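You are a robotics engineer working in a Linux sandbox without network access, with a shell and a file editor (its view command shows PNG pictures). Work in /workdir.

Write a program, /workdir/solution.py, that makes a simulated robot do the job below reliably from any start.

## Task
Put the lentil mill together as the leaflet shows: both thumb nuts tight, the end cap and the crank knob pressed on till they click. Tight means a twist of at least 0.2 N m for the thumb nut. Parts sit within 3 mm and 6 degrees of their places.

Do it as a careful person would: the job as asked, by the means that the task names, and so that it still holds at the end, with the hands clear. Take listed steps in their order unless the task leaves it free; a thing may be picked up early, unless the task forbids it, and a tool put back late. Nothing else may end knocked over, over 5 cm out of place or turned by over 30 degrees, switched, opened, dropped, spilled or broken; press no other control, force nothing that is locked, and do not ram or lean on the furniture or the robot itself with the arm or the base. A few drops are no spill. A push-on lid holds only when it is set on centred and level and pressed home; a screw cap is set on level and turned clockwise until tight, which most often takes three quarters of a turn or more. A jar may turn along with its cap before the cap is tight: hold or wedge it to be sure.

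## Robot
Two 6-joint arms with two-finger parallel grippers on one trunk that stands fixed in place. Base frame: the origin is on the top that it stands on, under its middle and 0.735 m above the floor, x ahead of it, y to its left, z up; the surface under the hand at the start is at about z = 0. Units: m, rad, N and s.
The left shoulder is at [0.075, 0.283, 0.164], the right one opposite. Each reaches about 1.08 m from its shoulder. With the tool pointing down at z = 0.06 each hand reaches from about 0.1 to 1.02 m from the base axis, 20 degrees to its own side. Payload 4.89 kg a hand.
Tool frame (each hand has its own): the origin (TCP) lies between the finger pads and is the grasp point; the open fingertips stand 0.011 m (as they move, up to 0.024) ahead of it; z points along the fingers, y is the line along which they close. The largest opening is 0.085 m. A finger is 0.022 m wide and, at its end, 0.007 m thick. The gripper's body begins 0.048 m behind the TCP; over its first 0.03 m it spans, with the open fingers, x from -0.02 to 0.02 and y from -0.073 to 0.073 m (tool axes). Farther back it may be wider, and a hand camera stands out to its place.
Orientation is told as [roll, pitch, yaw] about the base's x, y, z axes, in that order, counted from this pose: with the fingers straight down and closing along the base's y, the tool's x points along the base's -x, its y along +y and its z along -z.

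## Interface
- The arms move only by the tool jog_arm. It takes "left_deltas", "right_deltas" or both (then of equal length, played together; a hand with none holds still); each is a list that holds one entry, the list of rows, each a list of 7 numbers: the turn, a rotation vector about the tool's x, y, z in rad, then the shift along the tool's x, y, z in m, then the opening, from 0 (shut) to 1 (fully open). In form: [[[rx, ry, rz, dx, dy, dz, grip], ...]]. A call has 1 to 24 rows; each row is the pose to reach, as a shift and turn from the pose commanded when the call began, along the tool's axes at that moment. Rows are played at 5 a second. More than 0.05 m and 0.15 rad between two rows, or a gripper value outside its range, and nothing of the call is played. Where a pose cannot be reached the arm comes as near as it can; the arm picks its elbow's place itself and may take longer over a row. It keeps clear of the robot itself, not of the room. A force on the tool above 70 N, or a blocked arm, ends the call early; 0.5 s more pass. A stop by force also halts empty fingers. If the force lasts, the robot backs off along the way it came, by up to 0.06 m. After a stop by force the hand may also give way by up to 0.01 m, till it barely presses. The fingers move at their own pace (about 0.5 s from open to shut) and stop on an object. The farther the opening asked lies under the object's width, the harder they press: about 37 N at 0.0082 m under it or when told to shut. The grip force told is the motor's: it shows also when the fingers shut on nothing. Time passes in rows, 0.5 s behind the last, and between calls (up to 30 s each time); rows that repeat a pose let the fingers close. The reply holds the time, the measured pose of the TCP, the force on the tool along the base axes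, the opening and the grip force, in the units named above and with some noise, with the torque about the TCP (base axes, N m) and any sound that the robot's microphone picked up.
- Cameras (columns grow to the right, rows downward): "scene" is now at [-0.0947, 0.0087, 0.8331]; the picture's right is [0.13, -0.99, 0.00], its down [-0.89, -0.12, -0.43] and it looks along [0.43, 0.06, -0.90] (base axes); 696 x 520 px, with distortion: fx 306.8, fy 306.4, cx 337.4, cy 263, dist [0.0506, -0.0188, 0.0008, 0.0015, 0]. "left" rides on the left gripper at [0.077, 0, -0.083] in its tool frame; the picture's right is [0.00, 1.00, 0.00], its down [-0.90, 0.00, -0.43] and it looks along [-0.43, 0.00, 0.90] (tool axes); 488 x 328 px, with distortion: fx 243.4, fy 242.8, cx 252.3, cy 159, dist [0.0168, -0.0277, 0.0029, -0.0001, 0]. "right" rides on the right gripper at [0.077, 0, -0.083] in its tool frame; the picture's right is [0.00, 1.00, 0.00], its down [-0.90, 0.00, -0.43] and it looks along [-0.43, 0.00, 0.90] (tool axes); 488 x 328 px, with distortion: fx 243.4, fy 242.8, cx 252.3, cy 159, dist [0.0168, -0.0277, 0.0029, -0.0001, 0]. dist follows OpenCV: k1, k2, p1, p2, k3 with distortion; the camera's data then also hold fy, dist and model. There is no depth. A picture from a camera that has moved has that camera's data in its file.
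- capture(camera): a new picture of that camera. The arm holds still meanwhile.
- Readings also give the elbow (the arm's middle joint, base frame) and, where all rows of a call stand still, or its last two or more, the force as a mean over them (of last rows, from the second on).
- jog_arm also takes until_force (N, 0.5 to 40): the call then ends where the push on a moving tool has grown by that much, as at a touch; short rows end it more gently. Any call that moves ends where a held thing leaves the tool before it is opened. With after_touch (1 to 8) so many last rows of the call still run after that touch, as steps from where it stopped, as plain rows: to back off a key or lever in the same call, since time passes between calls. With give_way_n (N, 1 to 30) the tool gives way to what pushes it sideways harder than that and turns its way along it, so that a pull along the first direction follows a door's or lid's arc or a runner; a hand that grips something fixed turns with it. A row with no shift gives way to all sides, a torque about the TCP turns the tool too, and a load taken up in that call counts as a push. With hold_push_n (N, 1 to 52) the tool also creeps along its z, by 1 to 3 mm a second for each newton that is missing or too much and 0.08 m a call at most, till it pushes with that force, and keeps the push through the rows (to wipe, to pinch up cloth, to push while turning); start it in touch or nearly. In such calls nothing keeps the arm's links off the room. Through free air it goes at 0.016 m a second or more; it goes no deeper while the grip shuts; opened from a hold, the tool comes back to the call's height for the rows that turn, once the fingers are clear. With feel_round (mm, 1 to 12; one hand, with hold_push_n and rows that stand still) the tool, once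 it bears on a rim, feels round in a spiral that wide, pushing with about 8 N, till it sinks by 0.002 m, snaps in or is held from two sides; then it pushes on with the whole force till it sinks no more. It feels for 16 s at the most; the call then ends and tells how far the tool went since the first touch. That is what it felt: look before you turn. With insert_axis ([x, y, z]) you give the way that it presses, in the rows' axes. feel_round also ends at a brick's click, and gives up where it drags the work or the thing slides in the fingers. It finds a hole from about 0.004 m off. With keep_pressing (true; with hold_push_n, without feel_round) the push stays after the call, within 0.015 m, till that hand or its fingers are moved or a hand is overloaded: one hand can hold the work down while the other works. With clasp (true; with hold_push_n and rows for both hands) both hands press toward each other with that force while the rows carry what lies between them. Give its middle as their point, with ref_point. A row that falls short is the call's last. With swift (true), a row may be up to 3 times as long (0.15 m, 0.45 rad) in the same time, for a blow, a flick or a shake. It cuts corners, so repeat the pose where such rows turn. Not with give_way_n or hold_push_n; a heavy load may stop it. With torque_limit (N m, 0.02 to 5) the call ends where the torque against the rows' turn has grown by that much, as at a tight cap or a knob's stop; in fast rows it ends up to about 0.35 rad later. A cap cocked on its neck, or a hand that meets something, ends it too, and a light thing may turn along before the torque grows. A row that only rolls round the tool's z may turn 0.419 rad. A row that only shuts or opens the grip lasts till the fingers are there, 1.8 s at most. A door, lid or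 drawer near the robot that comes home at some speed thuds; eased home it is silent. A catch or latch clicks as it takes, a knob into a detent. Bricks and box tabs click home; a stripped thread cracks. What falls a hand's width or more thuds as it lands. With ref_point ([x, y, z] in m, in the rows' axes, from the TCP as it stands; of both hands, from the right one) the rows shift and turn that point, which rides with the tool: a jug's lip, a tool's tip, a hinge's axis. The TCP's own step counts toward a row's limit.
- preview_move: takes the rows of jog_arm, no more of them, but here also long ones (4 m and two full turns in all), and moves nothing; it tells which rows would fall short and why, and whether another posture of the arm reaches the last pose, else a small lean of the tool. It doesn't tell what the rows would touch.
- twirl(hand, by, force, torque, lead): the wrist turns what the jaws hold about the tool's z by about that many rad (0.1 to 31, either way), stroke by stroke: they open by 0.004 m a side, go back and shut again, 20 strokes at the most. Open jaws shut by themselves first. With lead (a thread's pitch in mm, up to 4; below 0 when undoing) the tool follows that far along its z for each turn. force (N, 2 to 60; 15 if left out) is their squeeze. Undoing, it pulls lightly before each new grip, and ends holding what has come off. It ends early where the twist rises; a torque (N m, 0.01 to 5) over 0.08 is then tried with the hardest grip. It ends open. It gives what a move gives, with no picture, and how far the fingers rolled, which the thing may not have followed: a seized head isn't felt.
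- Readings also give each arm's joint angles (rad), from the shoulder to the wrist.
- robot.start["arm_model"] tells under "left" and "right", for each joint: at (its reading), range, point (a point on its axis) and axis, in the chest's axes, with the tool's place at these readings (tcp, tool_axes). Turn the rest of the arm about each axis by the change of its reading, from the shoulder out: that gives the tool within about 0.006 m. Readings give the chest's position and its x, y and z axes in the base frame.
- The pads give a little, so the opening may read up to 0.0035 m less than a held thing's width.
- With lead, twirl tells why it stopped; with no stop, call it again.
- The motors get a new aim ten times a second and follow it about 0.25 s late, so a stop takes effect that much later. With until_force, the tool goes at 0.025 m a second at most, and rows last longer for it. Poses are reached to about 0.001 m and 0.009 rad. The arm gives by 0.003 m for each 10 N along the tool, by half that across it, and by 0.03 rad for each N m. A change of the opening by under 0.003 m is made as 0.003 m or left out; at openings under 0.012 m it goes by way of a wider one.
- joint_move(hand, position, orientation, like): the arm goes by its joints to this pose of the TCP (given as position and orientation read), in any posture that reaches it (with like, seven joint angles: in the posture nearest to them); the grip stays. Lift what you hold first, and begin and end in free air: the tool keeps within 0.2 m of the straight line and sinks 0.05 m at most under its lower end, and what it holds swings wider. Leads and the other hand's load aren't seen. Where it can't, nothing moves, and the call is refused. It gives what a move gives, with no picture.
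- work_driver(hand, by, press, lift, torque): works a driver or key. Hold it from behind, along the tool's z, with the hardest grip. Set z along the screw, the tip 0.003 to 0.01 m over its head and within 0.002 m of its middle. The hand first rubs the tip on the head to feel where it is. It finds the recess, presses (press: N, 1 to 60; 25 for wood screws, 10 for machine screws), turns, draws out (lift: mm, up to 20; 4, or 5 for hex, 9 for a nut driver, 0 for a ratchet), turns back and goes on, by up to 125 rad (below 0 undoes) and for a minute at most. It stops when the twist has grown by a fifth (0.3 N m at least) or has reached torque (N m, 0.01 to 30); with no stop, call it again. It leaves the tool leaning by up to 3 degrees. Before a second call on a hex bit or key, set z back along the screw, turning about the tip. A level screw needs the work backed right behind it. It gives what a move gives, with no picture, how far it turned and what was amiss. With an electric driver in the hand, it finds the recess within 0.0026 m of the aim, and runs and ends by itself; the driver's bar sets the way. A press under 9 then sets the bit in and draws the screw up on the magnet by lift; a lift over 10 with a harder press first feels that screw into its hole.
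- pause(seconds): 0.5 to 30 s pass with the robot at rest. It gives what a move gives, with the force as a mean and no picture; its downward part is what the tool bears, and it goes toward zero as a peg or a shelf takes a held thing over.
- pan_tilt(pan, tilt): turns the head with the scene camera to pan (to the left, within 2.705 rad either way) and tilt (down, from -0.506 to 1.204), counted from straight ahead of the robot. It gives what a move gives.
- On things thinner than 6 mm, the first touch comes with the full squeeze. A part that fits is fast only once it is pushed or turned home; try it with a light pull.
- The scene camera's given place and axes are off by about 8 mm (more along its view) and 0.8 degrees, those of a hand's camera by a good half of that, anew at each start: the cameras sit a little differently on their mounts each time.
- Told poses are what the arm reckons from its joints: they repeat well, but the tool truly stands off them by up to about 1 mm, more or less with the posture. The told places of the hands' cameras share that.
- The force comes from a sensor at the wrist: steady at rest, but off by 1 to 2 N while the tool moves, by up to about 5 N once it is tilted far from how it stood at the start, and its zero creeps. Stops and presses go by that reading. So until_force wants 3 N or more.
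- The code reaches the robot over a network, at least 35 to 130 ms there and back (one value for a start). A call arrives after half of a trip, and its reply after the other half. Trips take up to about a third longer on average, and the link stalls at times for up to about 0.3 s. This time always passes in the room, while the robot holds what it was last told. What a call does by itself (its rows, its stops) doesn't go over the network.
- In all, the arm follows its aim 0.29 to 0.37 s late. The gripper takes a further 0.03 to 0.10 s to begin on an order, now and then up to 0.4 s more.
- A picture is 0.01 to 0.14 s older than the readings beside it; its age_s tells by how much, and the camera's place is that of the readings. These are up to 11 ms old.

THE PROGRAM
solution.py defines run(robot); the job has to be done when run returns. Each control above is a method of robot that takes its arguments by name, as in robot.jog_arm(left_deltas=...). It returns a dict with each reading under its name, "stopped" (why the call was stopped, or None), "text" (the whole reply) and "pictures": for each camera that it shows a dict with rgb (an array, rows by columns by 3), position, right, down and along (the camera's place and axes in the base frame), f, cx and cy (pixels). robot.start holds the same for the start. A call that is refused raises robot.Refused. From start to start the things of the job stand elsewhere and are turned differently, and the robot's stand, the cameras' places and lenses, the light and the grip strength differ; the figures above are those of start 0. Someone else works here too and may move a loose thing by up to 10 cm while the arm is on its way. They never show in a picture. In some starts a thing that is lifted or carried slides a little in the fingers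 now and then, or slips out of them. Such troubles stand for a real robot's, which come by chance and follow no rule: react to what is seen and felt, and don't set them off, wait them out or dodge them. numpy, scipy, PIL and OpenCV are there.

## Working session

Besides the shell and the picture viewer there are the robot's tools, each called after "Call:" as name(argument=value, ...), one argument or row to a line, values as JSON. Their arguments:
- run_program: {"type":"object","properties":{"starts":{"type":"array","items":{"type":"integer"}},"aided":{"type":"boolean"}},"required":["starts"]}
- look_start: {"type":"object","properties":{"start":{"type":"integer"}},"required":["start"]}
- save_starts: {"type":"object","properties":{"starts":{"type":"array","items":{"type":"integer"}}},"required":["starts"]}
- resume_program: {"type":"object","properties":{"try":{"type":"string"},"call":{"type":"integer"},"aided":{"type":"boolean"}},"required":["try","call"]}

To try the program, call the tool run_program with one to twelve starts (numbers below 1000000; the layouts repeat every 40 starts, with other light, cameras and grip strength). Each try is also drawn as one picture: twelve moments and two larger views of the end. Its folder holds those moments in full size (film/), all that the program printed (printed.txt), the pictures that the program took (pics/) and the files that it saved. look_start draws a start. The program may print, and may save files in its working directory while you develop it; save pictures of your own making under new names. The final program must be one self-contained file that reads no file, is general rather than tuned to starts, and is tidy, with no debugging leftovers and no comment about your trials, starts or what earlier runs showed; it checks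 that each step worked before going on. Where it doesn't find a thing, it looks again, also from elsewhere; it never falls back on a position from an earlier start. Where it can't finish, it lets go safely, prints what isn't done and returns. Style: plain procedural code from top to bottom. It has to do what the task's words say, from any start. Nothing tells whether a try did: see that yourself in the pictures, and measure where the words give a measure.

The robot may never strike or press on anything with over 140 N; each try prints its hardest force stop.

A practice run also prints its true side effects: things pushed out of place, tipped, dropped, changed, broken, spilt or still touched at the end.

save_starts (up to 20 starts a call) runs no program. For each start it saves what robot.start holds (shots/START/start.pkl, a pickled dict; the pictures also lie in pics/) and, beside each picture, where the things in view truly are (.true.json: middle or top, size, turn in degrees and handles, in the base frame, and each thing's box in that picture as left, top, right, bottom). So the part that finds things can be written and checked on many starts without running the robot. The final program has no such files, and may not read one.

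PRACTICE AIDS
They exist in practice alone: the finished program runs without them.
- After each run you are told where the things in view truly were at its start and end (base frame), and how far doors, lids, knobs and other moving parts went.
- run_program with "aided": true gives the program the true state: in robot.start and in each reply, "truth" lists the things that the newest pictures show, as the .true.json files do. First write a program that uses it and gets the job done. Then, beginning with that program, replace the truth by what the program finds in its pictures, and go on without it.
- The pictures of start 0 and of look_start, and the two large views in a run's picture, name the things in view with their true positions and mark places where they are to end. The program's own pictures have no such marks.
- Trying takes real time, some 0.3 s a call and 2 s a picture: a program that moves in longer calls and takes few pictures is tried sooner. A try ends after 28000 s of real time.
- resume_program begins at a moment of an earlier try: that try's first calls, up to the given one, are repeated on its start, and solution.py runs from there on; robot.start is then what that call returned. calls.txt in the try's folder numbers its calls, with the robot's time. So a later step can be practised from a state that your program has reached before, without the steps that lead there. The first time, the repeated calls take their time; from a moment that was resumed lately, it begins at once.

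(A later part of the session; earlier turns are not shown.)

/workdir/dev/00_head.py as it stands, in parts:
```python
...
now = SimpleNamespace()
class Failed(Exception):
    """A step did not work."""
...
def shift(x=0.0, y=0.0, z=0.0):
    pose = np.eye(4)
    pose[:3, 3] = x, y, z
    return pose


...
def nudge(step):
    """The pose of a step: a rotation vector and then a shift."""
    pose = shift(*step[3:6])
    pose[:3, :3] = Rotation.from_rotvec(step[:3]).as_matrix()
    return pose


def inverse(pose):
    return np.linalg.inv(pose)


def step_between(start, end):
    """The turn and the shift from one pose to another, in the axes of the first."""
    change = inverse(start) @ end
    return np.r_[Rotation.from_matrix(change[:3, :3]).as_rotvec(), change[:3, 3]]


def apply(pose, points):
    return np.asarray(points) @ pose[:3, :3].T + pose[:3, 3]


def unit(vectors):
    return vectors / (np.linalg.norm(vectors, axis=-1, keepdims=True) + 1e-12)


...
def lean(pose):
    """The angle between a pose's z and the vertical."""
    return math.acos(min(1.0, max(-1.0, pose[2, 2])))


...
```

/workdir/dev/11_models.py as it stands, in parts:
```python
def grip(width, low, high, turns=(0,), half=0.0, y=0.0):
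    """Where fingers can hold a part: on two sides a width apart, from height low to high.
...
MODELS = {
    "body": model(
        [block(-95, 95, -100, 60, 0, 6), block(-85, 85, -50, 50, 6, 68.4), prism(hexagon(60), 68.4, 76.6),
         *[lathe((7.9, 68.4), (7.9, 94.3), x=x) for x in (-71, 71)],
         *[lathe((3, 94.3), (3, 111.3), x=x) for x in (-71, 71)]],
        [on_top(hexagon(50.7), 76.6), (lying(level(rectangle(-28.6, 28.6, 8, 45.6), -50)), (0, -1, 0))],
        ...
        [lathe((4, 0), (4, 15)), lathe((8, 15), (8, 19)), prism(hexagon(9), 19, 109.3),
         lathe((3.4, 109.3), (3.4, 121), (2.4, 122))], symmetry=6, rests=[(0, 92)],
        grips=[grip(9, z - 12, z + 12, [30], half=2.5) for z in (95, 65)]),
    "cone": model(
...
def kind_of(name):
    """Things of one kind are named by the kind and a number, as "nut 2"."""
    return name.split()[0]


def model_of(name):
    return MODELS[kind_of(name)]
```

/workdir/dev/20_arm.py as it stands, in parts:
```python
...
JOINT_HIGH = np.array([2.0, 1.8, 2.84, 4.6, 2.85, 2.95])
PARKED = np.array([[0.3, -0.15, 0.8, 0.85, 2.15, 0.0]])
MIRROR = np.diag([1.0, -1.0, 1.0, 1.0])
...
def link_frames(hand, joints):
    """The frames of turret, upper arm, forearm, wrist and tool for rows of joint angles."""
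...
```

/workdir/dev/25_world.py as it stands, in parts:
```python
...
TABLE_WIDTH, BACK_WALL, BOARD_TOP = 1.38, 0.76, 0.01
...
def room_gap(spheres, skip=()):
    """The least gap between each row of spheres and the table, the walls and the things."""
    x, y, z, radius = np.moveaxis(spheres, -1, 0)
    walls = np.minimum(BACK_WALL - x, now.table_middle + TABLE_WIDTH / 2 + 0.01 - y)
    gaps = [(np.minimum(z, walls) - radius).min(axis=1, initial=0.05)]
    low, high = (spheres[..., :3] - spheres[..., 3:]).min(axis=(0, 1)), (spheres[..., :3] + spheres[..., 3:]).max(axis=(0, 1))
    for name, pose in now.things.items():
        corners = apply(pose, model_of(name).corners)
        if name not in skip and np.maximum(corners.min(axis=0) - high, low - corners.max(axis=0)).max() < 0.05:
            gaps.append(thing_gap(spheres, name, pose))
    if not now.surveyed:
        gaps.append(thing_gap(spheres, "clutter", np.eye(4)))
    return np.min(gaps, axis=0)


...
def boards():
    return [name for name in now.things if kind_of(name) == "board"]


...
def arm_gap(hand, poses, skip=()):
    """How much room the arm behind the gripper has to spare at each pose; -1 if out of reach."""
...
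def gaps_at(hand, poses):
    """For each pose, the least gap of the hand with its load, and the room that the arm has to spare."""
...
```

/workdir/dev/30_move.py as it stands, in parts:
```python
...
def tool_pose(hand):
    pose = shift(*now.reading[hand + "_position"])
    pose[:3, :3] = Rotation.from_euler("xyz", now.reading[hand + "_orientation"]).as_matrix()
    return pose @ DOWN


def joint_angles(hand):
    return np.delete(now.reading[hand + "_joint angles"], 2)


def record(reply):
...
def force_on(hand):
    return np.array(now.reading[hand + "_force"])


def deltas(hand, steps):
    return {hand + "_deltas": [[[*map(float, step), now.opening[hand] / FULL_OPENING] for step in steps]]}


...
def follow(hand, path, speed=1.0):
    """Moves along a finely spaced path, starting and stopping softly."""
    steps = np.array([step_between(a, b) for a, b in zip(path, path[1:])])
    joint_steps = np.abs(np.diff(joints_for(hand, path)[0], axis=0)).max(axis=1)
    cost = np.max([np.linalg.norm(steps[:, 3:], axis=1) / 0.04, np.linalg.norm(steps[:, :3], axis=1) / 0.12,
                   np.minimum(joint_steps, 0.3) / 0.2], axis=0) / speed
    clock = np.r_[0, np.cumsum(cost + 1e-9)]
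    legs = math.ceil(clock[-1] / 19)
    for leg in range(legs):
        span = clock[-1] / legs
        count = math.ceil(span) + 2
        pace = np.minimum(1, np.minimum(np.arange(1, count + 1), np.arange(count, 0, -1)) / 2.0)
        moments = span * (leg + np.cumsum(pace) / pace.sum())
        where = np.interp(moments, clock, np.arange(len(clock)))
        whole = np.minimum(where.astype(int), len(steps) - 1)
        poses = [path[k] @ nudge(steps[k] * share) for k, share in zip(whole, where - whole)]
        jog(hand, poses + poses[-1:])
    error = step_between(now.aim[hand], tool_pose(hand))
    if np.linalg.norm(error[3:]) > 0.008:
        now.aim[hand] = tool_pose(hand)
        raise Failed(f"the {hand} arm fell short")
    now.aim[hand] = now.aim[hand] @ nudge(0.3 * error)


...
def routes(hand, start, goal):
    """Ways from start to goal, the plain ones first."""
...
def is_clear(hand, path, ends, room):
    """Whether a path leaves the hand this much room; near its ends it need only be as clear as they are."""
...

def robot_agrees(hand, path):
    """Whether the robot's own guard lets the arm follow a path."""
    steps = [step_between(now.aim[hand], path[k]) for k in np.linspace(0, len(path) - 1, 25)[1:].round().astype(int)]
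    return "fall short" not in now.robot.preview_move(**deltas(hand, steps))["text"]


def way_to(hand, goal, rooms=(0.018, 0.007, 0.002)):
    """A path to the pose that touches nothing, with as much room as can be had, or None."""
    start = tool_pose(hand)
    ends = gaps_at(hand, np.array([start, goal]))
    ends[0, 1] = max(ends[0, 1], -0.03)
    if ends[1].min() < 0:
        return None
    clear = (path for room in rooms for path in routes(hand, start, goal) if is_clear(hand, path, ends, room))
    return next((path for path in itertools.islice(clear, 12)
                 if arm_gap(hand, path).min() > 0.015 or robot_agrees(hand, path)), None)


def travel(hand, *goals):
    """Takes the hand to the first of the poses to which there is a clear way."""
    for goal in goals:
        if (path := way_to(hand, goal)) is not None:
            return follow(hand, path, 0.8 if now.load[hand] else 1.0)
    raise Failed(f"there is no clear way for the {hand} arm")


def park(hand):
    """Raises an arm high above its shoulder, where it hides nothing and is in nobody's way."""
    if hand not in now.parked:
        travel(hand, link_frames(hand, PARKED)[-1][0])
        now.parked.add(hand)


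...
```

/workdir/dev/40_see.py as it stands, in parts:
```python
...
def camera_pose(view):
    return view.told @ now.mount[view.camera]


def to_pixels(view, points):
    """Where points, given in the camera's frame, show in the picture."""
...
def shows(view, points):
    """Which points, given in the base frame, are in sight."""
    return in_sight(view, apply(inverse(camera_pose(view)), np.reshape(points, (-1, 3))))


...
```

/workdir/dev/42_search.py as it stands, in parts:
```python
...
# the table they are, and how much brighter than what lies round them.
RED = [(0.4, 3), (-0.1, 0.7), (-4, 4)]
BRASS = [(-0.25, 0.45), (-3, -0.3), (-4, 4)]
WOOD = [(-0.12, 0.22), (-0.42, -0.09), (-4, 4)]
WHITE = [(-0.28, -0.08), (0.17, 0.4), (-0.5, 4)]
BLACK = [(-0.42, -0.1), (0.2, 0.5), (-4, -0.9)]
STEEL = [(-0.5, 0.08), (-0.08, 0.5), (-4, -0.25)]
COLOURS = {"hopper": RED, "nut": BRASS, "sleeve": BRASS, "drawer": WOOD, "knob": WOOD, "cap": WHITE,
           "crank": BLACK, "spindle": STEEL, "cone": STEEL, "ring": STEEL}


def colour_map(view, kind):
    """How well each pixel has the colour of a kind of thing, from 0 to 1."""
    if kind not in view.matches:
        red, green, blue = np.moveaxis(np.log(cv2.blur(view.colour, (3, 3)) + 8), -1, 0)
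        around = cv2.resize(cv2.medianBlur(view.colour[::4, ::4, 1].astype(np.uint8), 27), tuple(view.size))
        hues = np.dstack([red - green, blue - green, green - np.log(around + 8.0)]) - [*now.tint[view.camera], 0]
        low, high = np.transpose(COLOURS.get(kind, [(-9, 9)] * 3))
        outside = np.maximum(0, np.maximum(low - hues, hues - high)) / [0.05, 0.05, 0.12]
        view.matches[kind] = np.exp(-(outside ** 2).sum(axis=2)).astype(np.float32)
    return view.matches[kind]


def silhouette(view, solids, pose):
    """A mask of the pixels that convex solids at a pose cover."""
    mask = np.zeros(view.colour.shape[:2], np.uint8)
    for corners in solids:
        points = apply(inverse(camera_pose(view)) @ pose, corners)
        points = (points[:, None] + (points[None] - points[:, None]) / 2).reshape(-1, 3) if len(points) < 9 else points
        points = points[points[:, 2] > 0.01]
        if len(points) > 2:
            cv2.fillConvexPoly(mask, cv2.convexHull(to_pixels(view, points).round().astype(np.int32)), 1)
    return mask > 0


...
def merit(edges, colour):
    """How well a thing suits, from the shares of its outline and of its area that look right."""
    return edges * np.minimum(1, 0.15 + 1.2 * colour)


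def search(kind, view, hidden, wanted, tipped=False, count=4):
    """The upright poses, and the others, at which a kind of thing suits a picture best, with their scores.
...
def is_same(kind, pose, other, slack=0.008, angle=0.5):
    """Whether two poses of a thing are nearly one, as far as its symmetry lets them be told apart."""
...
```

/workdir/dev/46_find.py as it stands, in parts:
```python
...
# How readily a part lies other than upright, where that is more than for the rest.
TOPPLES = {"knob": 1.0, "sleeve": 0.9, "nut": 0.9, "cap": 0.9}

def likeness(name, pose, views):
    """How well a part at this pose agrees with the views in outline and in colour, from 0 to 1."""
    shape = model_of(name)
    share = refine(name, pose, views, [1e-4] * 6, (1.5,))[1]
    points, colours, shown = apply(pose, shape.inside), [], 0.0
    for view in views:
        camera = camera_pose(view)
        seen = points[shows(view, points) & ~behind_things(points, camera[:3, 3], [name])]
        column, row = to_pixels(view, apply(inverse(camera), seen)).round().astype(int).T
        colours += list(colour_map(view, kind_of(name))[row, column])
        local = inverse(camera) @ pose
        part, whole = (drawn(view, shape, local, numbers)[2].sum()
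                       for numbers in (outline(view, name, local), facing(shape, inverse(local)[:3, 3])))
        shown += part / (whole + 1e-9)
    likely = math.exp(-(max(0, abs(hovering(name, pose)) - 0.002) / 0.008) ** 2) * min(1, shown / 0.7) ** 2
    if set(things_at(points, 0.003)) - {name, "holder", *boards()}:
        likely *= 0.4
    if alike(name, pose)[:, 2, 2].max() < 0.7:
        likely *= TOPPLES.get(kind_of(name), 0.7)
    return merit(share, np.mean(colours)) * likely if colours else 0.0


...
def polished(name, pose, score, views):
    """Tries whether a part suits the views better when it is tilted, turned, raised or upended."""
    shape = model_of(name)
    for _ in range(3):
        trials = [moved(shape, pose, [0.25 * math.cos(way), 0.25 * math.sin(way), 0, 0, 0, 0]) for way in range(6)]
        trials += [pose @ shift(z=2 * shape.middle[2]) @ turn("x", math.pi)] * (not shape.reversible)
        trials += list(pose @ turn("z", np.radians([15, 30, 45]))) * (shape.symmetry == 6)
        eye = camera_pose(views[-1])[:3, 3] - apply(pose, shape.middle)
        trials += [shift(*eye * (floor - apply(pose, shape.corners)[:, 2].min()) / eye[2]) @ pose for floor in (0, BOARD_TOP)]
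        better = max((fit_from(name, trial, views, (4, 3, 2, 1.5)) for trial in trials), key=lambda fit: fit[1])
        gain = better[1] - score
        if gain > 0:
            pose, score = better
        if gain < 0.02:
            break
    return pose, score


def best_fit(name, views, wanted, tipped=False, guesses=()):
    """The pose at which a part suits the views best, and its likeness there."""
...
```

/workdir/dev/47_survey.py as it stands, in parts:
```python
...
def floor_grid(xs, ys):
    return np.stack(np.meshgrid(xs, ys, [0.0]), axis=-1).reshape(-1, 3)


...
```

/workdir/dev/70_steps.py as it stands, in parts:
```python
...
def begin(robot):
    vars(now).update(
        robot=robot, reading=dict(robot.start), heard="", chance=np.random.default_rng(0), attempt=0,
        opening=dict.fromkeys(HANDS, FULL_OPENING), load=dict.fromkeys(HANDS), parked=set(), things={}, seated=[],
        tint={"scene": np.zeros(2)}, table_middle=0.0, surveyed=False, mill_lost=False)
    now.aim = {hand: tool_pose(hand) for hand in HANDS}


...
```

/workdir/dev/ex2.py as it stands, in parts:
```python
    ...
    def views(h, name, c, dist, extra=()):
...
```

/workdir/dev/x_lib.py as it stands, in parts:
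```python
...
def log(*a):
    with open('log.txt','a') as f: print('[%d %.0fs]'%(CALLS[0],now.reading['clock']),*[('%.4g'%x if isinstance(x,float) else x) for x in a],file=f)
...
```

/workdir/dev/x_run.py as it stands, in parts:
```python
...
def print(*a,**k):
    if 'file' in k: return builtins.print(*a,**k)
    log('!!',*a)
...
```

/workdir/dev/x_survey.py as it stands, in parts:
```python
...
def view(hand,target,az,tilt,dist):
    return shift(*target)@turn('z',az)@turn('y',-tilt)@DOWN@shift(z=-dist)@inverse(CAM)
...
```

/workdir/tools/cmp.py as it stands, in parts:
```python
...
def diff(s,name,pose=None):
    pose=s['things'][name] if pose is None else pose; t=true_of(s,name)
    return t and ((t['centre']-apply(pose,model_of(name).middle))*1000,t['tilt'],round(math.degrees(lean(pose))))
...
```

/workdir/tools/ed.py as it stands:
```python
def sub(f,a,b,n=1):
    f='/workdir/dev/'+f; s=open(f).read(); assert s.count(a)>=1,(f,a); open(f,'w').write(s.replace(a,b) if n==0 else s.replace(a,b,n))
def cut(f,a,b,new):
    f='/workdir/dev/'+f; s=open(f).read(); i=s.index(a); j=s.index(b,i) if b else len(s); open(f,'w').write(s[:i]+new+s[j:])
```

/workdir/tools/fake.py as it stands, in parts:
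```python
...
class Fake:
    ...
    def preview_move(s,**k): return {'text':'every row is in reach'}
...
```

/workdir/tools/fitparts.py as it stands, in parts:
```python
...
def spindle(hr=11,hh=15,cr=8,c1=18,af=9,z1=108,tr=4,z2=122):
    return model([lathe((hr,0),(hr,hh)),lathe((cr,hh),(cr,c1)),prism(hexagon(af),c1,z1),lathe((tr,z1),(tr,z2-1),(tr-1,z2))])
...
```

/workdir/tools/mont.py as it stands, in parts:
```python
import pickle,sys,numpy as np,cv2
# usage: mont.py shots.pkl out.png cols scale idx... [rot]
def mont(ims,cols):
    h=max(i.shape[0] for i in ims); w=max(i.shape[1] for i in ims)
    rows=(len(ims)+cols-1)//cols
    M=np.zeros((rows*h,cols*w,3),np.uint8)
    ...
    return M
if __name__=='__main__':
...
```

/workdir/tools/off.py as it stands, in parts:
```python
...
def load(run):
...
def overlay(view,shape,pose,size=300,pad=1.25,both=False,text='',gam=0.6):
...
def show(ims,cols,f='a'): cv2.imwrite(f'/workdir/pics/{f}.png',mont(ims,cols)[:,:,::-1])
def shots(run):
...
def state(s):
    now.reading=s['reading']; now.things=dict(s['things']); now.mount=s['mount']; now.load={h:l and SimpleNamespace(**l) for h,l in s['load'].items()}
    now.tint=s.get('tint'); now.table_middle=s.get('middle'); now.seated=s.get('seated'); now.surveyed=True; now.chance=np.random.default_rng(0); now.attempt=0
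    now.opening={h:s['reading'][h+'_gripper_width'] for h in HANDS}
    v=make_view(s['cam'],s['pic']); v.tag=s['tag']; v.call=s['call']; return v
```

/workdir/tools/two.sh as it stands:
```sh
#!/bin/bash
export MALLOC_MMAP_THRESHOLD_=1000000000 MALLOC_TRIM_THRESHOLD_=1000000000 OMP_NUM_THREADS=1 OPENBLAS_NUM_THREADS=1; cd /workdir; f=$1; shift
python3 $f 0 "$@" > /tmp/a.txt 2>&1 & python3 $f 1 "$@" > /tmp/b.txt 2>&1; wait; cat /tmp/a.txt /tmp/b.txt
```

```bash
cd /workdir && for s in 1 2 3 5 6 7 11 13 14 19 30; do grep -n -B3 -A1 'thud\|left the tool\|slipp\|leaves' runs/031_start$s/log.txt | grep -v 'preview\|inspect' | cut -c1-150 | sed "s/^/$s: /"; done | head -60
```

```text
1: 178-[413 1142s] aside cap right [ 0.33 -0.42  0.02] 2.349 1.571
1: 179-[416 1158s] pregrasp cap right 0.7282 [-5.66  7.33 11.48  0.49 -0.48  0.77] tool [-0.25  0.66 -0.71] 0.016 0.8997
1: 180-[419 1164s] grip 0.0149 40.8
1: 181:[420 1164s]   <jog_arm> stopped in row 4 (right hand): the held thing left the tool; the commanded pose is now the measured one None None
1: 182:[420 1165s] !! press_on cap: the right arm stopped: stopped in row 4 (right hand): the held thing left the tool; the commanded pose is now the mea
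1: 183-[426 1173s] seek cap 0.7134
6: 100-[222 639s] pregrasp nut 1 right 0.4825 [-0.03  0.    0.29 -0.07 -0.02  0.06] tool [-0.17  0.2  -0.97] 0.0246 1.146
6: 101-[225 644s] grip 0.025 23.9
6: 102:[227 646s]   <jog_arm> stopped in row 13 (right hand): the held thing left the tool; the commanded pose is now the measured one thud None
6: 103:[227 650s] !! put_on nut 1: the right arm stopped: stopped in row 13 (right hand): the held thing left the tool; the commanded pose is now the mea
6: 104-[234 664s] mill 0.5731 [ 0.35 -0.17 -4.6   0.28  0.06  0.61]
6: --
6: 169-[417 1144s] load crank 2 False 0.1071 [-0.17 -4.32  3.95 -0.04 -0.21 -0.9 ]
6: 170-[417 1144s] load crank 2 True 0.1183 [  1.57 -18.72  -5.43  -0.71  -0.22  -0.37]
6: 171-[417 1144s] !! put_on crank: the crank is not to be seen in the fingers
6: 172:[419 1147s]   <jog_arm> stopped in row 14 (right hand): the held thing left the tool; the commanded pose is now the measured one thud None
6: 173:[419 1152s] !! put_on crank: the right arm stopped: stopped in row 14 (right hand): the held thing left the tool; the commanded pose is now the me
6: 174-[425 1165s] mill 0.7146 [ 0.38 -0.29  2.1  -0.    1.98  1.45]
14: 33-[76 247s] pregrasp spindle left 0.4083 [  0.15  -0.1  -13.19  -0.05  -0.01   0.05] tool [-0.  0. -1.] 0.009 0.7538
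14: 34-[79 253s] grip 0.0087 34.7
14: 35:[82 255s]   <jog_arm> stopped in row 8 (left hand): the held thing left the tool; the commanded pose is now the measured one thud None
14: 36:[82 258s] !! put_on spindle: the left arm stopped: stopped in row 8 (left hand): the held thing left the tool; the commanded pose is now the measur
14: 37-[88 266s] mill 0.6944 [-2.01 -0.06 -0.4   0.24 -0.98  0.72]
19: 71-[170 493s] pregrasp ring left 0.7359 [ 10.6  -11.03  -1.98   0.41   0.48   0.38] tool [-0.03  0.01 -1.  ] 0.05 0.8357
19: 72-[173 499s] grip 0.0501 26.7
19: 73:[176 501s]   <jog_arm> stopped in row 4 (left hand): the held thing left the tool; the commanded pose is now the measured one None None
19: 74:[176 503s] !! put_on ring: the left arm stopped: stopped in row 4 (left hand): the held thing left the tool; the commanded pose is now the measured
19: 75-[184 518s] mill 0.6369 [-0.62  2.27  1.41 -0.74 -1.   -0.3 ]
```

```bash
cd /workdir && cat > tools/t23.py <<'E'
exec(open('/workdir/tools/off.py').read())
def hues(v,pts):
    pts=pts[shows(v,pts)]
    if len(pts)<5: return None
    red, green, blue = np.moveaxis(np.log(cv2.blur(v.colour, (3, 3)) + 8), -1, 0)
    around = cv2.resize(cv2.medianBlur(v.colour[::4, ::4, 1].astype(np.uint8), 27), tuple(v.size))
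    h = np.dstack([red - green, blue - green, green - np.log(around + 8.0)]) - [*now.tint[v.camera], 0]
    c,r=to_pixels(v,apply(inverse(camera_pose(v)),pts)).round().astype(int).T
    return h[r,c]
for n in (1,2,3,5,6,7,11,13,14,19,30):
    S=shots('031_start%d'%n); B=[];Sp=[];C=[];R=[]
    for s in S[13:40]:
        if s['cam']=='scene' or 'board 1' not in s['things']: continue
        v=state(s)
        h=hues(v,apply(now.things['board 1'],floor_grid(np.arange(-.12,.12,.02),np.arange(-.13,.13,.02))+[0,0,.01]))
        if h is not None: B.append(np.median(h,0))
        for name,L in(('spindle',Sp),('cone',C),('ring',R)):
            if name in now.things and name not in now.seated and name in s['tag']:
                h=hues(v,apply(now.things[name],MODELS[name].inside))
                if h is not None: L.append(h)
    q=lambda L:np.percentile(np.vstack(L),[15,85],axis=0).T.round(2).tolist() if L else None
    print(n,'board',np.median(B,0)[:2],'sp',q(Sp),'cone',q(C))
E
python3 tools/t23.py
```

```text
1 board [-0.4   0.43] sp [[-0.39, 0.14], [0.02, 0.43], [-0.73, 0.12]] cone [[-0.25, 0.0], [0.04, 0.38], [-0.67, 0.8]]
2 board [-0.4   0.43] sp [[-0.38, 0.21], [-0.05, 0.43], [-0.68, -0.0]] cone [[-0.21, 0.0], [-0.02, 0.32], [-0.55, 0.27]]
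3 board [-0.37  0.43] sp [[-0.38, 0.08], [-0.0, 0.42], [-0.69, 0.03]] cone [[-0.26, -0.02], [0.09, 0.39], [-0.5, 0.71]]
5 board [-0.4   0.43] sp [[-0.4, 0.19], [-0.02, 0.43], [-0.56, 0.04]] cone [[-0.4, -0.21], [0.3, 0.42], [-0.68, 0.15]]
6 board [-0.36  0.38] sp [[-0.4, 0.06], [0.09, 0.42], [-0.78, 0.05]] cone [[-0.32, -0.14], [0.25, 0.39], [-0.6, 0.55]]
7 board [-0.36  0.38] sp [[-0.39, 0.07], [-0.01, 0.41], [-0.65, 0.02]] cone [[-0.27, -0.02], [0.12, 0.36], [-0.47, 0.56]]
11 board [-0.39  0.42] sp [[-0.39, 0.0], [0.02, 0.43], [-0.53, 0.46]] cone None
13 board [-0.4  0.4] sp [[-0.39, 0.17], [-0.01, 0.42], [-0.6, 0.03]] cone [[-0.23, 0.02], [-0.04, 0.34], [-0.67, 0.89]]
14 board [-0.4   0.42] sp [[-0.41, 0.01], [0.01, 0.43], [-0.61, 0.08]] cone None
19 board [-0.37  0.41] sp [[-0.37, 0.07], [0.05, 0.41], [-0.6, 0.09]] cone [[-0.39, -0.21], [0.29, 0.41], [-1.46, 0.0]]
30 board [-0.37  0.39] sp [[-0.39, 0.13], [-0.0, 0.42], [-0.78, -0.14]] cone [[-0.36, -0.17], [0.27, 0.41], [-0.49, 0.58]]
```

```bash
cd /workdir && cat tools/det.py tools/cmp.py tools/pushes.py; sed -n 37,75p runs/031_start14/log.txt | cut -c1-130
```

```text
exec(open('/workdir/tools/off.py').read())
import os
def survey_data(run):
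    n=int(run.split('start')[1]); S=shots(run); now.mount={c:np.eye(4) for c in('left','right','scene')}; now.load={h:None for h in HANDS}
    now.things=dict(S[0]['things']); now.seated=[]; V=[]; TR.clear(); now.views={}
    for s in S[:15]:
        now.reading=s['reading']; v=make_view(s['cam'],s['pic']); v.tag=s['tag']; V.append(v)
        for t in s.get('truth') or []:
            if 'size' in t: TR[(t['name'],)+tuple(np.round(t['centre'][:2],2))]=t
            elif t['name']=='napkin': now.true_middle=t['centre'][1]+0.594
    now.table_middle=table_middle(V[0],now.things['body'][1,3])
    return V
def err(kind,P):
    c=apply(P,MODELS[kind].middle); ts=[t for t in TR.values() if NAMES[t['name']]==kind]
    if not ts: return 999,999,999
    t=min(ts,key=lambda t:np.linalg.norm(t['centre']-c)); tl=math.degrees(lean(P))
    if MODELS[kind].reversible: tl=min(tl,180-tl); t={**t,'tilt':min(t['tilt'],180-t['tilt'])}
    return round(np.linalg.norm((t['centre']-c)[:2 if kind=='board' else 3])*1000),round(tl-t['tilt']),round(wrap(math.degrees(heading(P))-t['yaw'],360/MODELS[kind].symmetry)) if MODELS[kind].symmetry<ROUND and t['tilt']<30 else 0
RUNS=['024_start%d'%n for n in (0,1,2,3,7,10,14,17,29,30)]
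def room(run):
    V=survey_data(run); now.things,now.mount,now.table_middle,now.tint=pickle.load(open(f'/workdir/runs/{run}/room.pkl','rb')); return V
def true_poses(run,V):
    f=f'/workdir/runs/{run}/true.pkl'
    if os.path.exists(f): return pickle.load(open(f,'rb'))
    out={}
    for t in TR.values():
        k=NAMES[t['name']]
        if k in('body','board','leaflet'): continue
        n=k if k!='nut' else 'nut %d'%(1+('nut 1' in out)); c=np.array(t['centre']); best=None; yaw=np.radians(t['yaw'])
        W=[v for v in V if v.camera!='scene' and shows(v,c)[0]]
        for d in (np.arange(24)*np.pi/12 if 3<t['tilt']<175 else [0]):
            T=shift(*c)@turn('z',d)@turn('x',np.radians(t['tilt']))@turn('z',yaw-d)@shift(*-model_of(n).middle)
            T,s=refine(n,T,W,[.03,.03,.1,.001,.001,.001],(2,1.5))
            if best is None or s>best[0]: best=s,T
        out[n]=best[1]
    pickle.dump(out,open(f,'wb')); return out
# believed vs true pose of held parts (and body) in each shot of runs
exec(open('/workdir/tools/off.py').read())
def true_of(s,name):
    c=apply(s['things'][name],model_of(name).middle)
    T=[t for t in s.get('truth') or [] if NAMES.get(t['name'])==kind_of(name) and 'size' in t]
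    return min(T,key=lambda t:np.linalg.norm(t['centre']-c)) if T else None
def diff(s,name,pose=None):
    pose=s['things'][name] if pose is None else pose; t=true_of(s,name)
    return t and ((t['centre']-apply(pose,model_of(name).middle))*1000,t['tilt'],round(math.degrees(lean(pose))))
if __name__=='__main__' and len(sys.argv)>1:
  for run in sys.argv[1:]:
    print('==',run)
    for s in shots(run):
        for h,l in s['load'].items():
            if l and (d:=diff(s,l['name'])):
                b=diff(s,'body')
                print(s['call'],s['cam'][0],l['name'],'off',d[0].round(1),'tilt true/bel',d[1],d[2],'body',b and b[0].round(1))
import sys,re,glob
for run in sys.argv[1:]:
  for d in sorted(glob.glob(f'/workdir/runs/{run}*')):
    cur=[]
    for l in open(d+'/log.txt'):
        m=re.match(r'\[(\d+) (\d+)s\] (.*)',l)
        if not m: continue
        x=m[3]
        if x.startswith('push'): cur.append('%.0f'%float(re.search(r'(\S+) \[',x)[1])); name=x[5:].split(' [')[0].rsplit(' ',1)[0]
        if x.startswith('load') and 'False' in x:
            v=[float(a) for a in x.split('[')[1].strip(']').split()]; cur.append('L%s(%.1f,%.1f,%.1f)'%(x.split(' False')[0][-1],*v[3:]))
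        if x.startswith('mill') and cur and len(cur)<5:
            v=[float(a) for a in x.split('[')[1].strip(']').split()]
            if abs(v[3])+abs(v[4])>0.8: cur.append('M(%.1f,%.1f)'%(v[3],v[4]))
        if x.startswith('!!'): cur.append('!')
        if x.startswith('checkpoint'):
            if sum(c[0] not in 'LM!' for c in cur)>1: print(d.split('start')[1],name,m[1],' '.join(cur))
            cur=[]
[88 266s] mill 0.6944 [-2.01 -0.06 -0.4   0.24 -0.98  0.72]
[88 266s] at spindle 0.1257 [ 3.88 -4.66  0.59  0.25  0.09 -0.29]
[91 270s] seek spindle 0.4052
[94 286s] inspect spindle 0.3539 0.3539 [  313.32     2.82 -1538.08     2.82    -3.47     3.08]
[96 296s] inspect spindle 0.3569 0.2943 0.3923 [-282.46 -213.63  386.1    49.8    16.78    8.99]
[100 318s] pregrasp spindle left 0.3745 [ -7.   -17.46  22.28   0.17   0.56  -0.89] tool [ 0.11  0.21 -0.97] 0.009 0.8752
[103 324s] grip 0 28.2
[105 327s] !! put_on spindle: the fingers did not get their hold
[108 337s] mill 0.7662 [-0.6  -0.82  1.   -0.43 -0.06 -0.3 ]
[108 337s] at spindle 0.08351 [-7.18  8.64 -0.66 -0.28 -0.65 -1.24]
[110 340s] inspect spindle 0.3449 0.3449 [-2939.78  -258.72   562.67    -4.71    -9.1    114.6 ]
[112 349s] inspect spindle 0.3313 0.2945 0.376 [-2041.98 -1337.11 -1404.92    29.09    -6.37    94.6 ]
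[114 368s] inspect spindle 0.3348 0.334 0.3276 [ -14.71   15.76 1853.34    9.77    1.26   17.96]
[117 380s] inspect spindle 0.2126 0.3004 0.1338 [124.82   0.08 244.28   0.     3.38   1.59]
[121 389s] seek spindle 0.3346
[125 399s] inspect spindle 0.3298 0.3298 [ 1561.09    98.34 -2547.82    76.39   -28.8     16.38]
[129 412s] inspect spindle 0.261 0.3274 0.1977 [-273.98  535.65   38.32    1.18    0.35    3.83]
[132 428s] inspect spindle 0.1939 0.2444 0.08634 [   9.62  -15.7  -303.48    3.94    1.6     2.25]
[135 436s] seek spindle 0.4077
[138 449s] inspect spindle 0.3594 0.3594 [-482.26 -297.26 1945.01   63.38  -13.7    26.29]
[140 456s] inspect spindle 0.3884 0.3928 0.281 [ 1582.51  -648.56 -1200.77     1.1      1.04     9.69]
[142 475s] !! put_on spindle: there is no way to take hold of the spindle
[145 482s] mill 0.768 [-0.54  0.1  -0.09  0.54  0.06  0.13]
[145 482s] at spindle 0.04005 [-4.8   0.1  -0.56 -0.12 -0.02  0.76]
[147 485s] inspect spindle 0.2365 0.2365 [  46.08  -17.83 -441.9     0.29    0.42    0.57]
[150 492s] seek spindle 0.3936
[153 509s] inspect spindle 0.4352 0.4352 [ 2695.99 -1598.1    -78.86    -4.96     0.57   116.07]
[155 518s] inspect spindle 0.2066 0.3336 0.05121 [ 1367.35 -1955.08  -293.21    64.84   -37.87   103.22]
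[158 535s] seek spindle 0.3393
[161 549s] inspect spindle 0.3346 0.3346 [ 488.74 1847.03 -570.95  -63.52   59.17   40.84]
[163 555s] inspect spindle 0.2789 0.2861 0.2711 [2958.18  501.45  324.15   -6.03   -1.78  112.85]
[165 572s] inspect spindle 0.2804 0.2974 0.2653 [-10.29  15.66  -2.09   5.24   2.69  -0.86]
[167 585s] inspect spindle 0.2519 0.2666 0.2385 [  7.3  -12.19 332.52   6.36   2.51  -1.55]
[171 594s] seek spindle 0.534
[176 614s] inspect spindle 0.2384 0.2384 [ 586.93  106.09 1571.81  -11.98   10.83   -5.89]
[180 621s] seek spindle 0.3896
[183 640s] inspect spindle 0.5187 0.5187 [  996.52   -37.36 -2924.81    -4.12     0.84    -0.92]
[185 647s] inspect spindle 0.4292 0.4998 0.3293 [  46.04   20.21 1039.17   -2.97    2.14   -1.18]
[188 669s] pregrasp spindle left 0.1331 [-18.43   0.39   0.94   0.1   -0.85   0.49] tool [-0.1   0.32 -0.94] 0.009 1.087
```

```bash
cd /workdir && cat > tools/t23.py <<'E'
exec(open('/workdir/tools/cmp.py').read().split("if __name__")[0])
for n in (1,2,3,5,6,7,11,13,14,19,30):
    last=None; out=[]
    for s in shots('031_start%d'%n):
        ls=[l for l in s['load'].values() if l]
        if not ls: last=None; continue
        l=ls[0]; d=diff(s,l['name'])
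        if d and last!=l['name']:
            last=l['name']
            tl=abs(d[1]-d[2]); tl=min(tl,abs(180-d[1]-d[2])) if model_of(last).reversible else tl
            if np.linalg.norm(d[0])>2.2 or tl>3: out.append('%s@%d %s t%d'%(last,s['call'],d[0].round(0).astype(int),tl))
    print(n,'; '.join(out))
E
python3 tools/t23.py; grep -n -A14 'pregrasp spindle' runs/031_start11/log.txt | cut -c1-140 | head -24
```

```text
1 
2 
3 
5 
6 drawer@55 [ 0  1 -2] t0; ring@161 [ 0  0 -5] t4; hopper@203 [ 2  0 -2] t0; crank@410 [-8 -2 -2] t10
7 
11 spindle@95 [ -3  18 -21] t18
13 
14 
19 
30 drawer@93 [-1  0 -3] t2; hopper@192 [ 0  1 -2] t1
38:[89 273s] pregrasp spindle left 0.4696 [-0.07 -0.02  3.36 -0.04  0.05  0.06] tool [ 0.  0. -1.] 0.009 0.7612
39-[92 279s] grip 0.0092 36.2
40-[95 284s] mill 0.6969 [-1.   -0.25  0.66  0.19 -0.21 -0.09]
41-[95 284s] load spindle 1 False 0.1587 [ 1.19  1.09 -0.24  0.03 -0.47  0.72]
42-[95 284s] load spindle 1 True 0.1658 [ 1.66  0.52 -1.13  0.25 -0.47  0.42]
43-[96 284s] mill 0.6826 [-0.38  0.12 -0.23  0.    0.   -0.08]
44-[100 293s] mill 0.6136 [ 0.21 -0.27  1.36  0.24  0.49  0.21]
45-[102 299s] load spindle 2 False 0.109 [ 2.02  0.12 -0.2  -0.03 -0.51 -1.88]
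46-[102 299s] load spindle 2 True 0.1556 [-20.49 345.49  17.91   0.23  -0.9    0.21]
47-[102 299s] !! put_on spindle: the spindle is not to be seen in the fingers
48-[105 309s] !! put_on spindle: the left arm fell short
49-[107 311s] !! put_on spindle: the left arm fell short
50-[110 316s] !! put_on spindle: the left arm fell short
51-[112 318s] !! put_on spindle: the left arm fell short
52-[114 321s] !! put_on spindle: the left arm fell short
```

```bash
cd /workdir && python3 tools/pushes.py 031 | cut -c1-170; cat > tools/t24.py <<'E'
import re,glob,numpy as np
rows=[]
for d in glob.glob('/workdir/runs/031*'):
    L=None
    for l in open(d+'/log.txt'):
        x=l.split('] ',1)[-1]
        if x.startswith('load') and ' 1 False' in x: L=[float(a) for a in x.split('[')[1].strip(']\n').split()]
        if x.startswith('push') and L:
            rows.append((x.split()[1],abs(L[4]),abs(L[3]),float(re.search(r'(\S+) \[',x)[1])>4)); L=None
for lo,hi in((0,.1),(.1,.2),(.2,.35),(.35,.5),(.5,2)):
    r=[x[3] for x in rows if lo<=x[1]<hi]; print(lo,hi,len(r),sum(r))
for k in set(r[0] for r in rows): print(k,sum(r[3] for r in rows if r[0]==k),end='; ')
E
python3 tools/t24.py
```

```text
1 drawer 77 L1(0.5,0.2,-0.1) 40 M(-1.6,1.1) L2(-0.3,0.3,0.9) 43 43 31 -5
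1 hopper 193 L1(0.3,-0.6,0.6) 16 L2(-0.4,0.6,-0.2) 16 16 8 0
1 knob 405 L1(0.1,-0.6,-0.3) 6 L2(-0.1,0.6,-0.5) 5 -2 -3
1 cap 495 ! L1(-0.1,-0.5,-0.1) 9 M(2.5,-0.6) L2(0.1,0.4,-0.3) 10 9 9 10 9 9 9 9 9 9 10 0 -0
11 drawer 70 L1(0.8,0.3,0.3) 35 L2(0.2,-0.4,-0.1) 27 -4
13 drawer 93 ! M(0.1,1.2) M(-0.4,-0.5) L1(0.2,-0.1,-0.3) 40 L2(-0.5,0.5,-0.0) 30 -4
13 hopper 203 L1(-0.8,0.7,0.4) 16 L2(0.2,-0.4,-0.4) 9 1
13 sleeve 353 L1(-0.1,0.8,-0.5) 24 M(1.2,0.2) L2(-0.3,0.1,0.2) 15 0
2 nut 2 293 L1(0.2,0.1,-0.5) 6 M(0.1,1.0) L2(0.2,0.0,0.5) -0
2 sleeve 367 L1(0.0,0.5,-1.3) 23 M(0.6,-0.6) L2(0.1,-0.1,0.6) 15 1
2 knob 460 L1(-0.1,0.1,0.3) 8 M(1.0,-0.6) L2(-0.3,0.2,-0.1) 7 7 7 8 6 7 6 6 7 7 -0 -3
2 cap 498 L1(0.1,0.2,-1.0) 11 M(0.6,-0.8) L2(-0.1,-0.0,0.5) 10 11 2 -0
3 knob 438 ! M(0.2,0.6) L1(-0.0,-0.5,-1.2) 5 M(-0.5,-0.6) L2(0.0,0.3,0.2) -3 -4
30 hopper 211 L1(-0.9,0.6,1.2) 19 M(-0.1,-0.7) L2(0.4,0.1,0.4) 10 1
30 nut 1 244 L1(-0.2,1.1,-0.9) 7 M(0.9,0.1) L2(-0.3,-0.4,0.9) 0 -0
5 ring 214 L1(0.3,0.3,-0.2) 7 M(-1.0,0.1) L2(-0.1,-0.2,0.1) 2 2
5 cap 509 L1(-0.0,0.6,-0.8) 9 M(0.3,-0.8) L2(-0.0,-0.5,0.1) 1 1
6 drawer 75 L1(-0.1,-1.1,-0.8) 41 M(-1.3,0.3) L2(-0.2,-0.3,0.5) 41 32 -4
6 cone 146 L1(-0.2,-1.4,-2.9) 82 M(-1.2,-0.8) L2(-0.2,0.3,0.8) 81 81 72 -4
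6 ring 188 L1(0.6,-1.3,0.4) M(-0.1,-1.1) L2(0.3,-1.4,1.2) 7 M(0.5,-0.3) L2(0.5,0.1,-0.3) 1 2
6 nut 2 331 L1(0.1,-1.3,0.3) 3 M(-1.7,-0.8) L2(0.5,-0.0,-2.1) 0 0
7 ring 152 L1(0.5,-0.2,-0.7) 7 M(-0.6,0.9) L2(0.1,0.2,-0.3) 7 7 1 1
7 nut 1 213 L1(-0.5,0.1,-1.4) 6 M(0.6,-0.3) L2(0.0,-0.0,0.2) 0 0
7 crank 489 L1(0.0,-0.2,0.2) 10 M(0.3,-0.5) L2(0.1,0.1,-0.3) 11 11 11 12 11 11 11 12 9 11 3 0 !
7 knob 538 L1(-0.3,-0.2,0.3) 6 M(0.8,0.1) L2(-0.1,0.3,-0.1) 5 -3 -3
0 0.1 12 1
0.1 0.2 21 6
0.2 0.35 18 4
0.35 0.5 10 2
0.5 2 40 11
cone 1; ring 3; sleeve 2; crank 1; hopper 3; drawer 4; spindle 0; nut 3; cap 3; knob 4; 
```

```bash
cd /workdir && cp -r dev /tmp/dev031 && cat > /tmp/e1.py <<'E'
exec(open('/workdir/tools/ed.py').read())
# park alternatives, wall clamp
sub('20_arm.py','PARKED = np.array([[0.3, -0.15, 0.8, 0.85, 2.15, 0.0]])','PARKED = np.array([[0.3, -0.15, 0.8, 0.85, 2.15, 0.0], [0.2, 0.0, 0.6, 0.8, 2.15, 0.0]])')
sub('30_move.py','travel(hand, link_frames(hand, PARKED)[-1][0])','travel(hand, *link_frames(hand, PARKED)[-1])')
sub('25_world.py','''    walls = np.minimum(BACK_WALL - x, now.table_middle + TABLE_WIDTH / 2 + 0.01 - y)''',
'''    walls = np.minimum(BACK_WALL - x, max(0.53, now.table_middle + TABLE_WIDTH / 2 + 0.01) - y)''')
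cut('30_move.py','def robot_agrees','def travel','''def robot_agrees(hand, path):
    """Whether the robot's own guard lets the arm follow a path."""
    steps = [np.zeros(6)]
    for pose in path[np.linspace(0, len(path) - 1, 25)[1:].round().astype(int)]:
        step = step_between(now.aim[hand], pose)
        if np.linalg.norm(step[:3] - steps[-1][:3]) > math.pi:
            step[:3] -= 2 * math.pi * unit(step[:3])
        steps.append(step)
    try:
        return "fall short" not in now.robot.preview_move(**deltas(hand, steps[1:]))["text"]
    except now.robot.Refused:
        return False


def way_to(hand, goal, rooms=(0.018, 0.007, 0.002)):
    """A path to the pose that touches nothing, with as much room as can be had, or None."""
    start = tool_pose(hand)
    ends = gaps_at(hand, np.array([start, goal]))
    ends[0, 1] = max(ends[0, 1], -0.03)
    if ends[1].min() < 0:
        return None
    clear = (path for room in rooms for path in routes(hand, start, goal) if is_clear(hand, path, ends, room))
    doubtful = []
    for path in itertools.islice(clear, 6):
        if arm_gap(hand, path).min() > 0.015 or robot_agrees(hand, path):
            return path
        doubtful.append(path)
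    return max(doubtful, key=lambda path: arm_gap(hand, path).mean(), default=None)


''')
sub('30_move.py','''    error = step_between(now.aim[hand], tool_pose(hand))
    if np.linalg.norm(error[3:]) > 0.008:
        now.aim[hand] = tool_pose(hand)
        raise Failed(f"the {hand} arm fell short")
    now.aim[hand] = now.aim[hand] @ nudge(0.3 * error)
''','''    for _ in range(2):
        error = step_between(now.aim[hand], tool_pose(hand))
        if np.linalg.norm(error[3:]) < 0.008:
            now.aim[hand] = now.aim[hand] @ nudge(0.3 * error)
            return
        log("late", error * 1000, force_on(hand), joint_angles(hand))
        record(now.robot.pause(seconds=0.5))
    now.aim[hand] = tool_pose(hand)
    raise Failed(f"the {hand} arm fell short")
''')
# spindle model, colours
sub('11_models.py','''symmetry=6, rests=[(0, 92)],
        grips=[grip(9, z - 12, z + 12, [30], half=2.5) for z in (95, 65)]),''','''symmetry=6, rests=[(92, 0), (0, 92)],
        grips=[grip(9, 68, 92, [30], half=2.5), grip(9, 48, 72, [30], half=2.5), grip(10, 60, 84, [0, 15, 45])]),''')
cut('42_search.py','RED = ','def silhouette','''RED = [(0.4, 3), (-0.1, 0.7), (-4, 4)]
BRASS = [(-0.25, 0.45), (-3, -0.3), (-4, 4)]
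WOOD = [(-0.12, 0.22), (-0.42, -0.09), (-4, 4)]
WHITE = [(-0.28, -0.08), (0.17, 0.4), (-0.5, 4)]
BLACK = [(-0.42, -0.1), (0.2, 0.5), (-4, -0.9)]
DULL_STEEL = [(-0.5, 0.08), (-0.08, 0.5), (-4, -0.25)]
SHINY_STEEL = [(-0.27, -0.05), (0.12, 0.36), (-4, 4)]
COLOURS = {"hopper": [RED], "nut": [BRASS], "sleeve": [BRASS], "drawer": [WOOD], "knob": [WOOD], "cap": [WHITE],
           "crank": [BLACK], **dict.fromkeys(("spindle", "cone", "ring"), [DULL_STEEL, SHINY_STEEL])}


def colour_map(view, kind):
    """How well each pixel has the colour of a kind of thing, from 0 to 1."""
    if kind not in view.matches:
        red, green, blue = np.moveaxis(np.log(cv2.blur(view.colour, (3, 3)) + 8), -1, 0)
        around = cv2.resize(cv2.medianBlur(view.colour[::4, ::4, 1].astype(np.uint8), 27), tuple(view.size))
        hues = np.dstack([red - green, blue - green, green - np.log(around + 8.0)]) - [*now.tint[view.camera], 0]
        misses = [((np.maximum(0, np.maximum(low - hues, hues - high)) / [0.05, 0.05, 0.12]) ** 2).sum(axis=2)
                  for low, high in map(np.transpose, COLOURS.get(kind, [[(-9, 9)] * 3]))]
        view.matches[kind] = np.exp(-np.min(misses, axis=0)).astype(np.float32)
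    return view.matches[kind]


''')
sub('46_find.py','TOPPLES = {"knob": 1.0,','TOPPLES = {"knob": 1.0, "spindle": 1.0,')
sub('46_find.py','''    return merit(share, np.mean(colours))''','''    if name == "spindle" and abs(pose[2, 2]) > 0.4 and "holder" in now.things:
        likely *= 1 if lean(pose) < 0.2 and np.linalg.norm((pose - now.things["holder"])[:2, 3]) < 0.01 else 0.5
    if any(is_same(kind_of(name), pose, other, 0.01) for missed, other in now.missed if missed == name):
        likely *= 0.6
    return merit(share, np.mean(colours))''')
sub('70_steps.py','tint={"scene": np.zeros(2)},','missed=[], tint={"scene": np.zeros(2)},')
E
python3 /tmp/e1.py; sed -i 's/now.attempt=0$/now.attempt=0; now.missed=[]/' tools/off.py; cat > tools/t23.py <<'E'
exec(open('/workdir/tools/off.py').read())
S=shots('031_start14'); true=np.array([.242,.359,.006])
for s in [s for s in S if 88<s['call']<186][int(sys.argv[1])::4]:
    v=state(s); t0=time.time(); now.things.pop('spindle',0)
    P,sc=best_fit('spindle',[v],on_table,True)
    print(s['call'],s['cam'],'vis',shows(v,true)[0],'%.2f'%sc,P is not None and ((apply(P,MODELS['spindle'].middle)-true)*1000).round(),P is not None and (round(math.degrees(lean(P))),round(math.degrees(math.atan2(P[2,0],P[2,1])))%60),'%.1fs'%(time.time()-t0))
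E
tools/two.sh tools/t23.py
```

```text
91 left vis True 0.65 [ 0. -2.  5.] (95, 42) 21.3s
108 right vis True 0.57 [ 4. -4.  2.] (86, 40) 15.5s
117 right vis True 0.47 [-24.  36.  14.] (102, 7) 14.1s
132 right vis True 0.51 [-49.  54.   2.] (94, 5) 8.0s
145 left vis False 0.46 [  19. -351.    3.] (89, 17) 26.1s
155 left vis True 0.44 [13.  6.  6.] (89, 54) 21.3s
165 left vis False 0.40 [211.  77.   6.] (92, 31) 19.5s
180 left vis True 0.50 [-1.  2.  5.] (92, 7) 19.4s
94 left vis True 0.40 [-52.  55.  11.] (94, 17) 26.0s
110 right vis True 0.51 [9. 6. 7.] (88, 36) 19.1s
121 right vis True 0.62 [-0. -2.  5.] (97, 49) 15.8s
135 right vis True 0.40 [69. 31. 12.] (94, 21) 16.8s
147 left vis True 0.42 [-12.  -0.   6.] (84, 39) 19.3s
158 left vis False 0.26 [ 173. -154.   19.] (72, 11) 20.4s
167 left vis False 0.41 [222. 157.   5.] (96, 9) 13.2s
183 left vis True 0.41 [18.  7.  5.] (89, 36) 17.7s
```

```bash
cd /workdir && cat > tools/t23.py <<'E'
exec(open('/workdir/tools/off.py').read())
S=shots('031_start14'); true=np.array([.242,.359,.006]); out=[]
for s in [s for s in S if s['call'] in(94,110,117,132,135,145,147,155,165,167,183,91)][int(sys.argv[1])::2]:
    v=state(s); now.things.pop('spindle',0)
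    P,sc=best_fit('spindle',[v],on_table,True); out.append((s['call'],P,sc))
pickle.dump(out,open('/tmp/fp%s.pkl'%sys.argv[1],'wb'))
E
tools/two.sh tools/t23.py; cat > tools/t24.py <<'E'
exec(open('/workdir/tools/off.py').read())
S={s['call']:s for s in shots('031_start14')}; ims=[]
for c,P,sc in sorted(pickle.load(open('/tmp/fp0.pkl','rb'))+pickle.load(open('/tmp/fp1.pkl','rb')),key=lambda e:e[0]):
    v=state(S[c]); ims.append(overlay(v,MODELS['spindle'],P,size=240,pad=1.5,text='%d %.2f'%(c,sc)))
show(ims,6)
E
python3 tools/t24.py
```

```text
(no output)
```

View /workdir/pics/a.png

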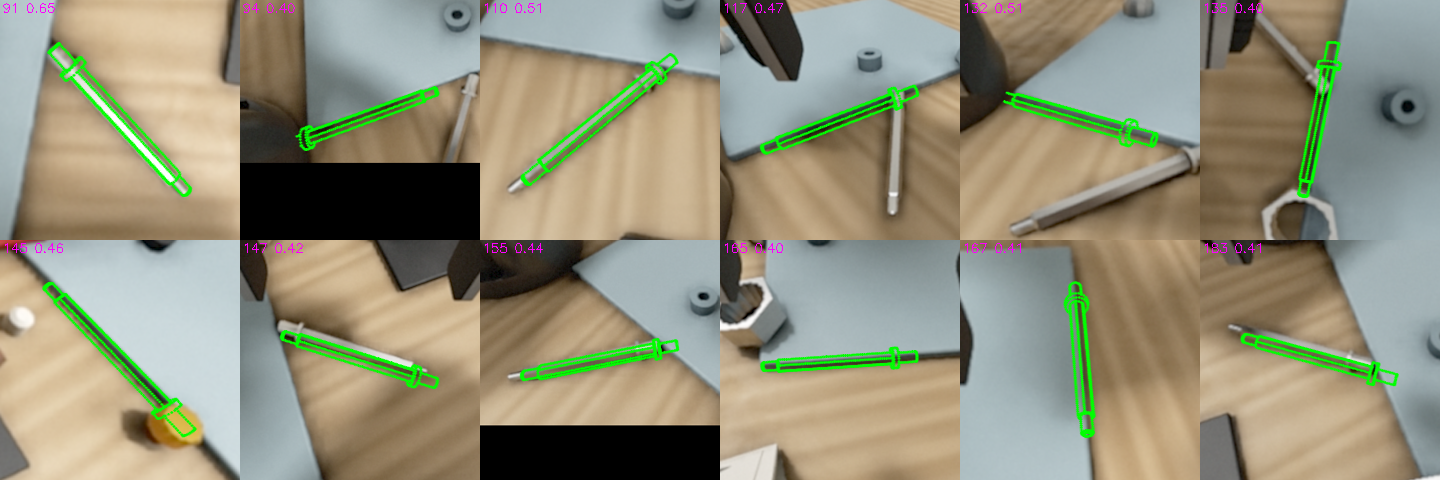

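```bash
cd /workdir && cat > /tmp/e1.py <<'E'
exec(open('/workdir/tools/ed.py').read())
sub('42_search.py','''.astype(np.float32)
    return view.matches[kind]
''','''.astype(np.float32)
        if kind == "spindle":
            view.matches[kind][board_rims(view)] *= 0.15
    return view.matches[kind]


def board_rims(view):
    """A mask of the boards' dark sides, which look much like a lying spindle."""
    whole = MODELS["board"].solids[0]
    rims = [silhouette(view, [whole], now.things[board]) & ~silhouette(view, [whole[4:]], now.things[board])
            for board in boards()]
    return cv2.dilate(np.any(rims, axis=0).astype(np.uint8), np.ones((5, 5))) > 0
''')
sub('46_find.py','''        eye = camera_pose(views[-1])''','''        if name == "spindle" and lean(pose) > 0.5:
            trials += [pose @ shift(z=along) for along in (-0.014, -0.007, 0.007, 0.014)]
            trials += [shift(*np.cross(pose[:3, 2], [0, 0, aside])) @ pose for aside in (-0.006, 0.006)]
        eye = camera_pose(views[-1])''')
E
python3 /tmp/e1.py; cat > tools/t23.py <<'E'
exec(open('/workdir/tools/off.py').read())
S=shots('031_start14'); true=np.array([.242,.359,.006]); out=[]
for s in [s for s in S if s['call'] in(94,110,117,132,135,145,147,155,165,167,183,91)][int(sys.argv[1])::2]:
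    v=state(s); now.things.pop('spindle',0); t0=time.time()
    P,sc=best_fit('spindle',[v],on_table,True); out.append((s['call'],P,sc)); print(s['call'],((apply(P,MODELS['spindle'].middle)-true)*1000).round(),'%.0fs'%(time.time()-t0))
pickle.dump(out,open('/tmp/fp%s.pkl'%sys.argv[1],'wb'))
E
tools/two.sh tools/t23.py; python3 tools/t24.py
```

```text
91 [ 0. -2.  5.] 25s
110 [ 0. -3.  6.] 27s
132 [-103.  498.    4.] 22s
145 [240.   6.  55.] 27s
155 [-3.  1.  6.] 24s
167 [225. 170.   5.] 9s
94 [-70. 192.  16.] 31s
117 [-7. -2.  7.] 16s
135 [63. 70. 58.] 19s
147 [-6. -3.  4.] 16s
165 [238. 161.   7.] 22s
183 [-1. -1.  1.] 18s
```

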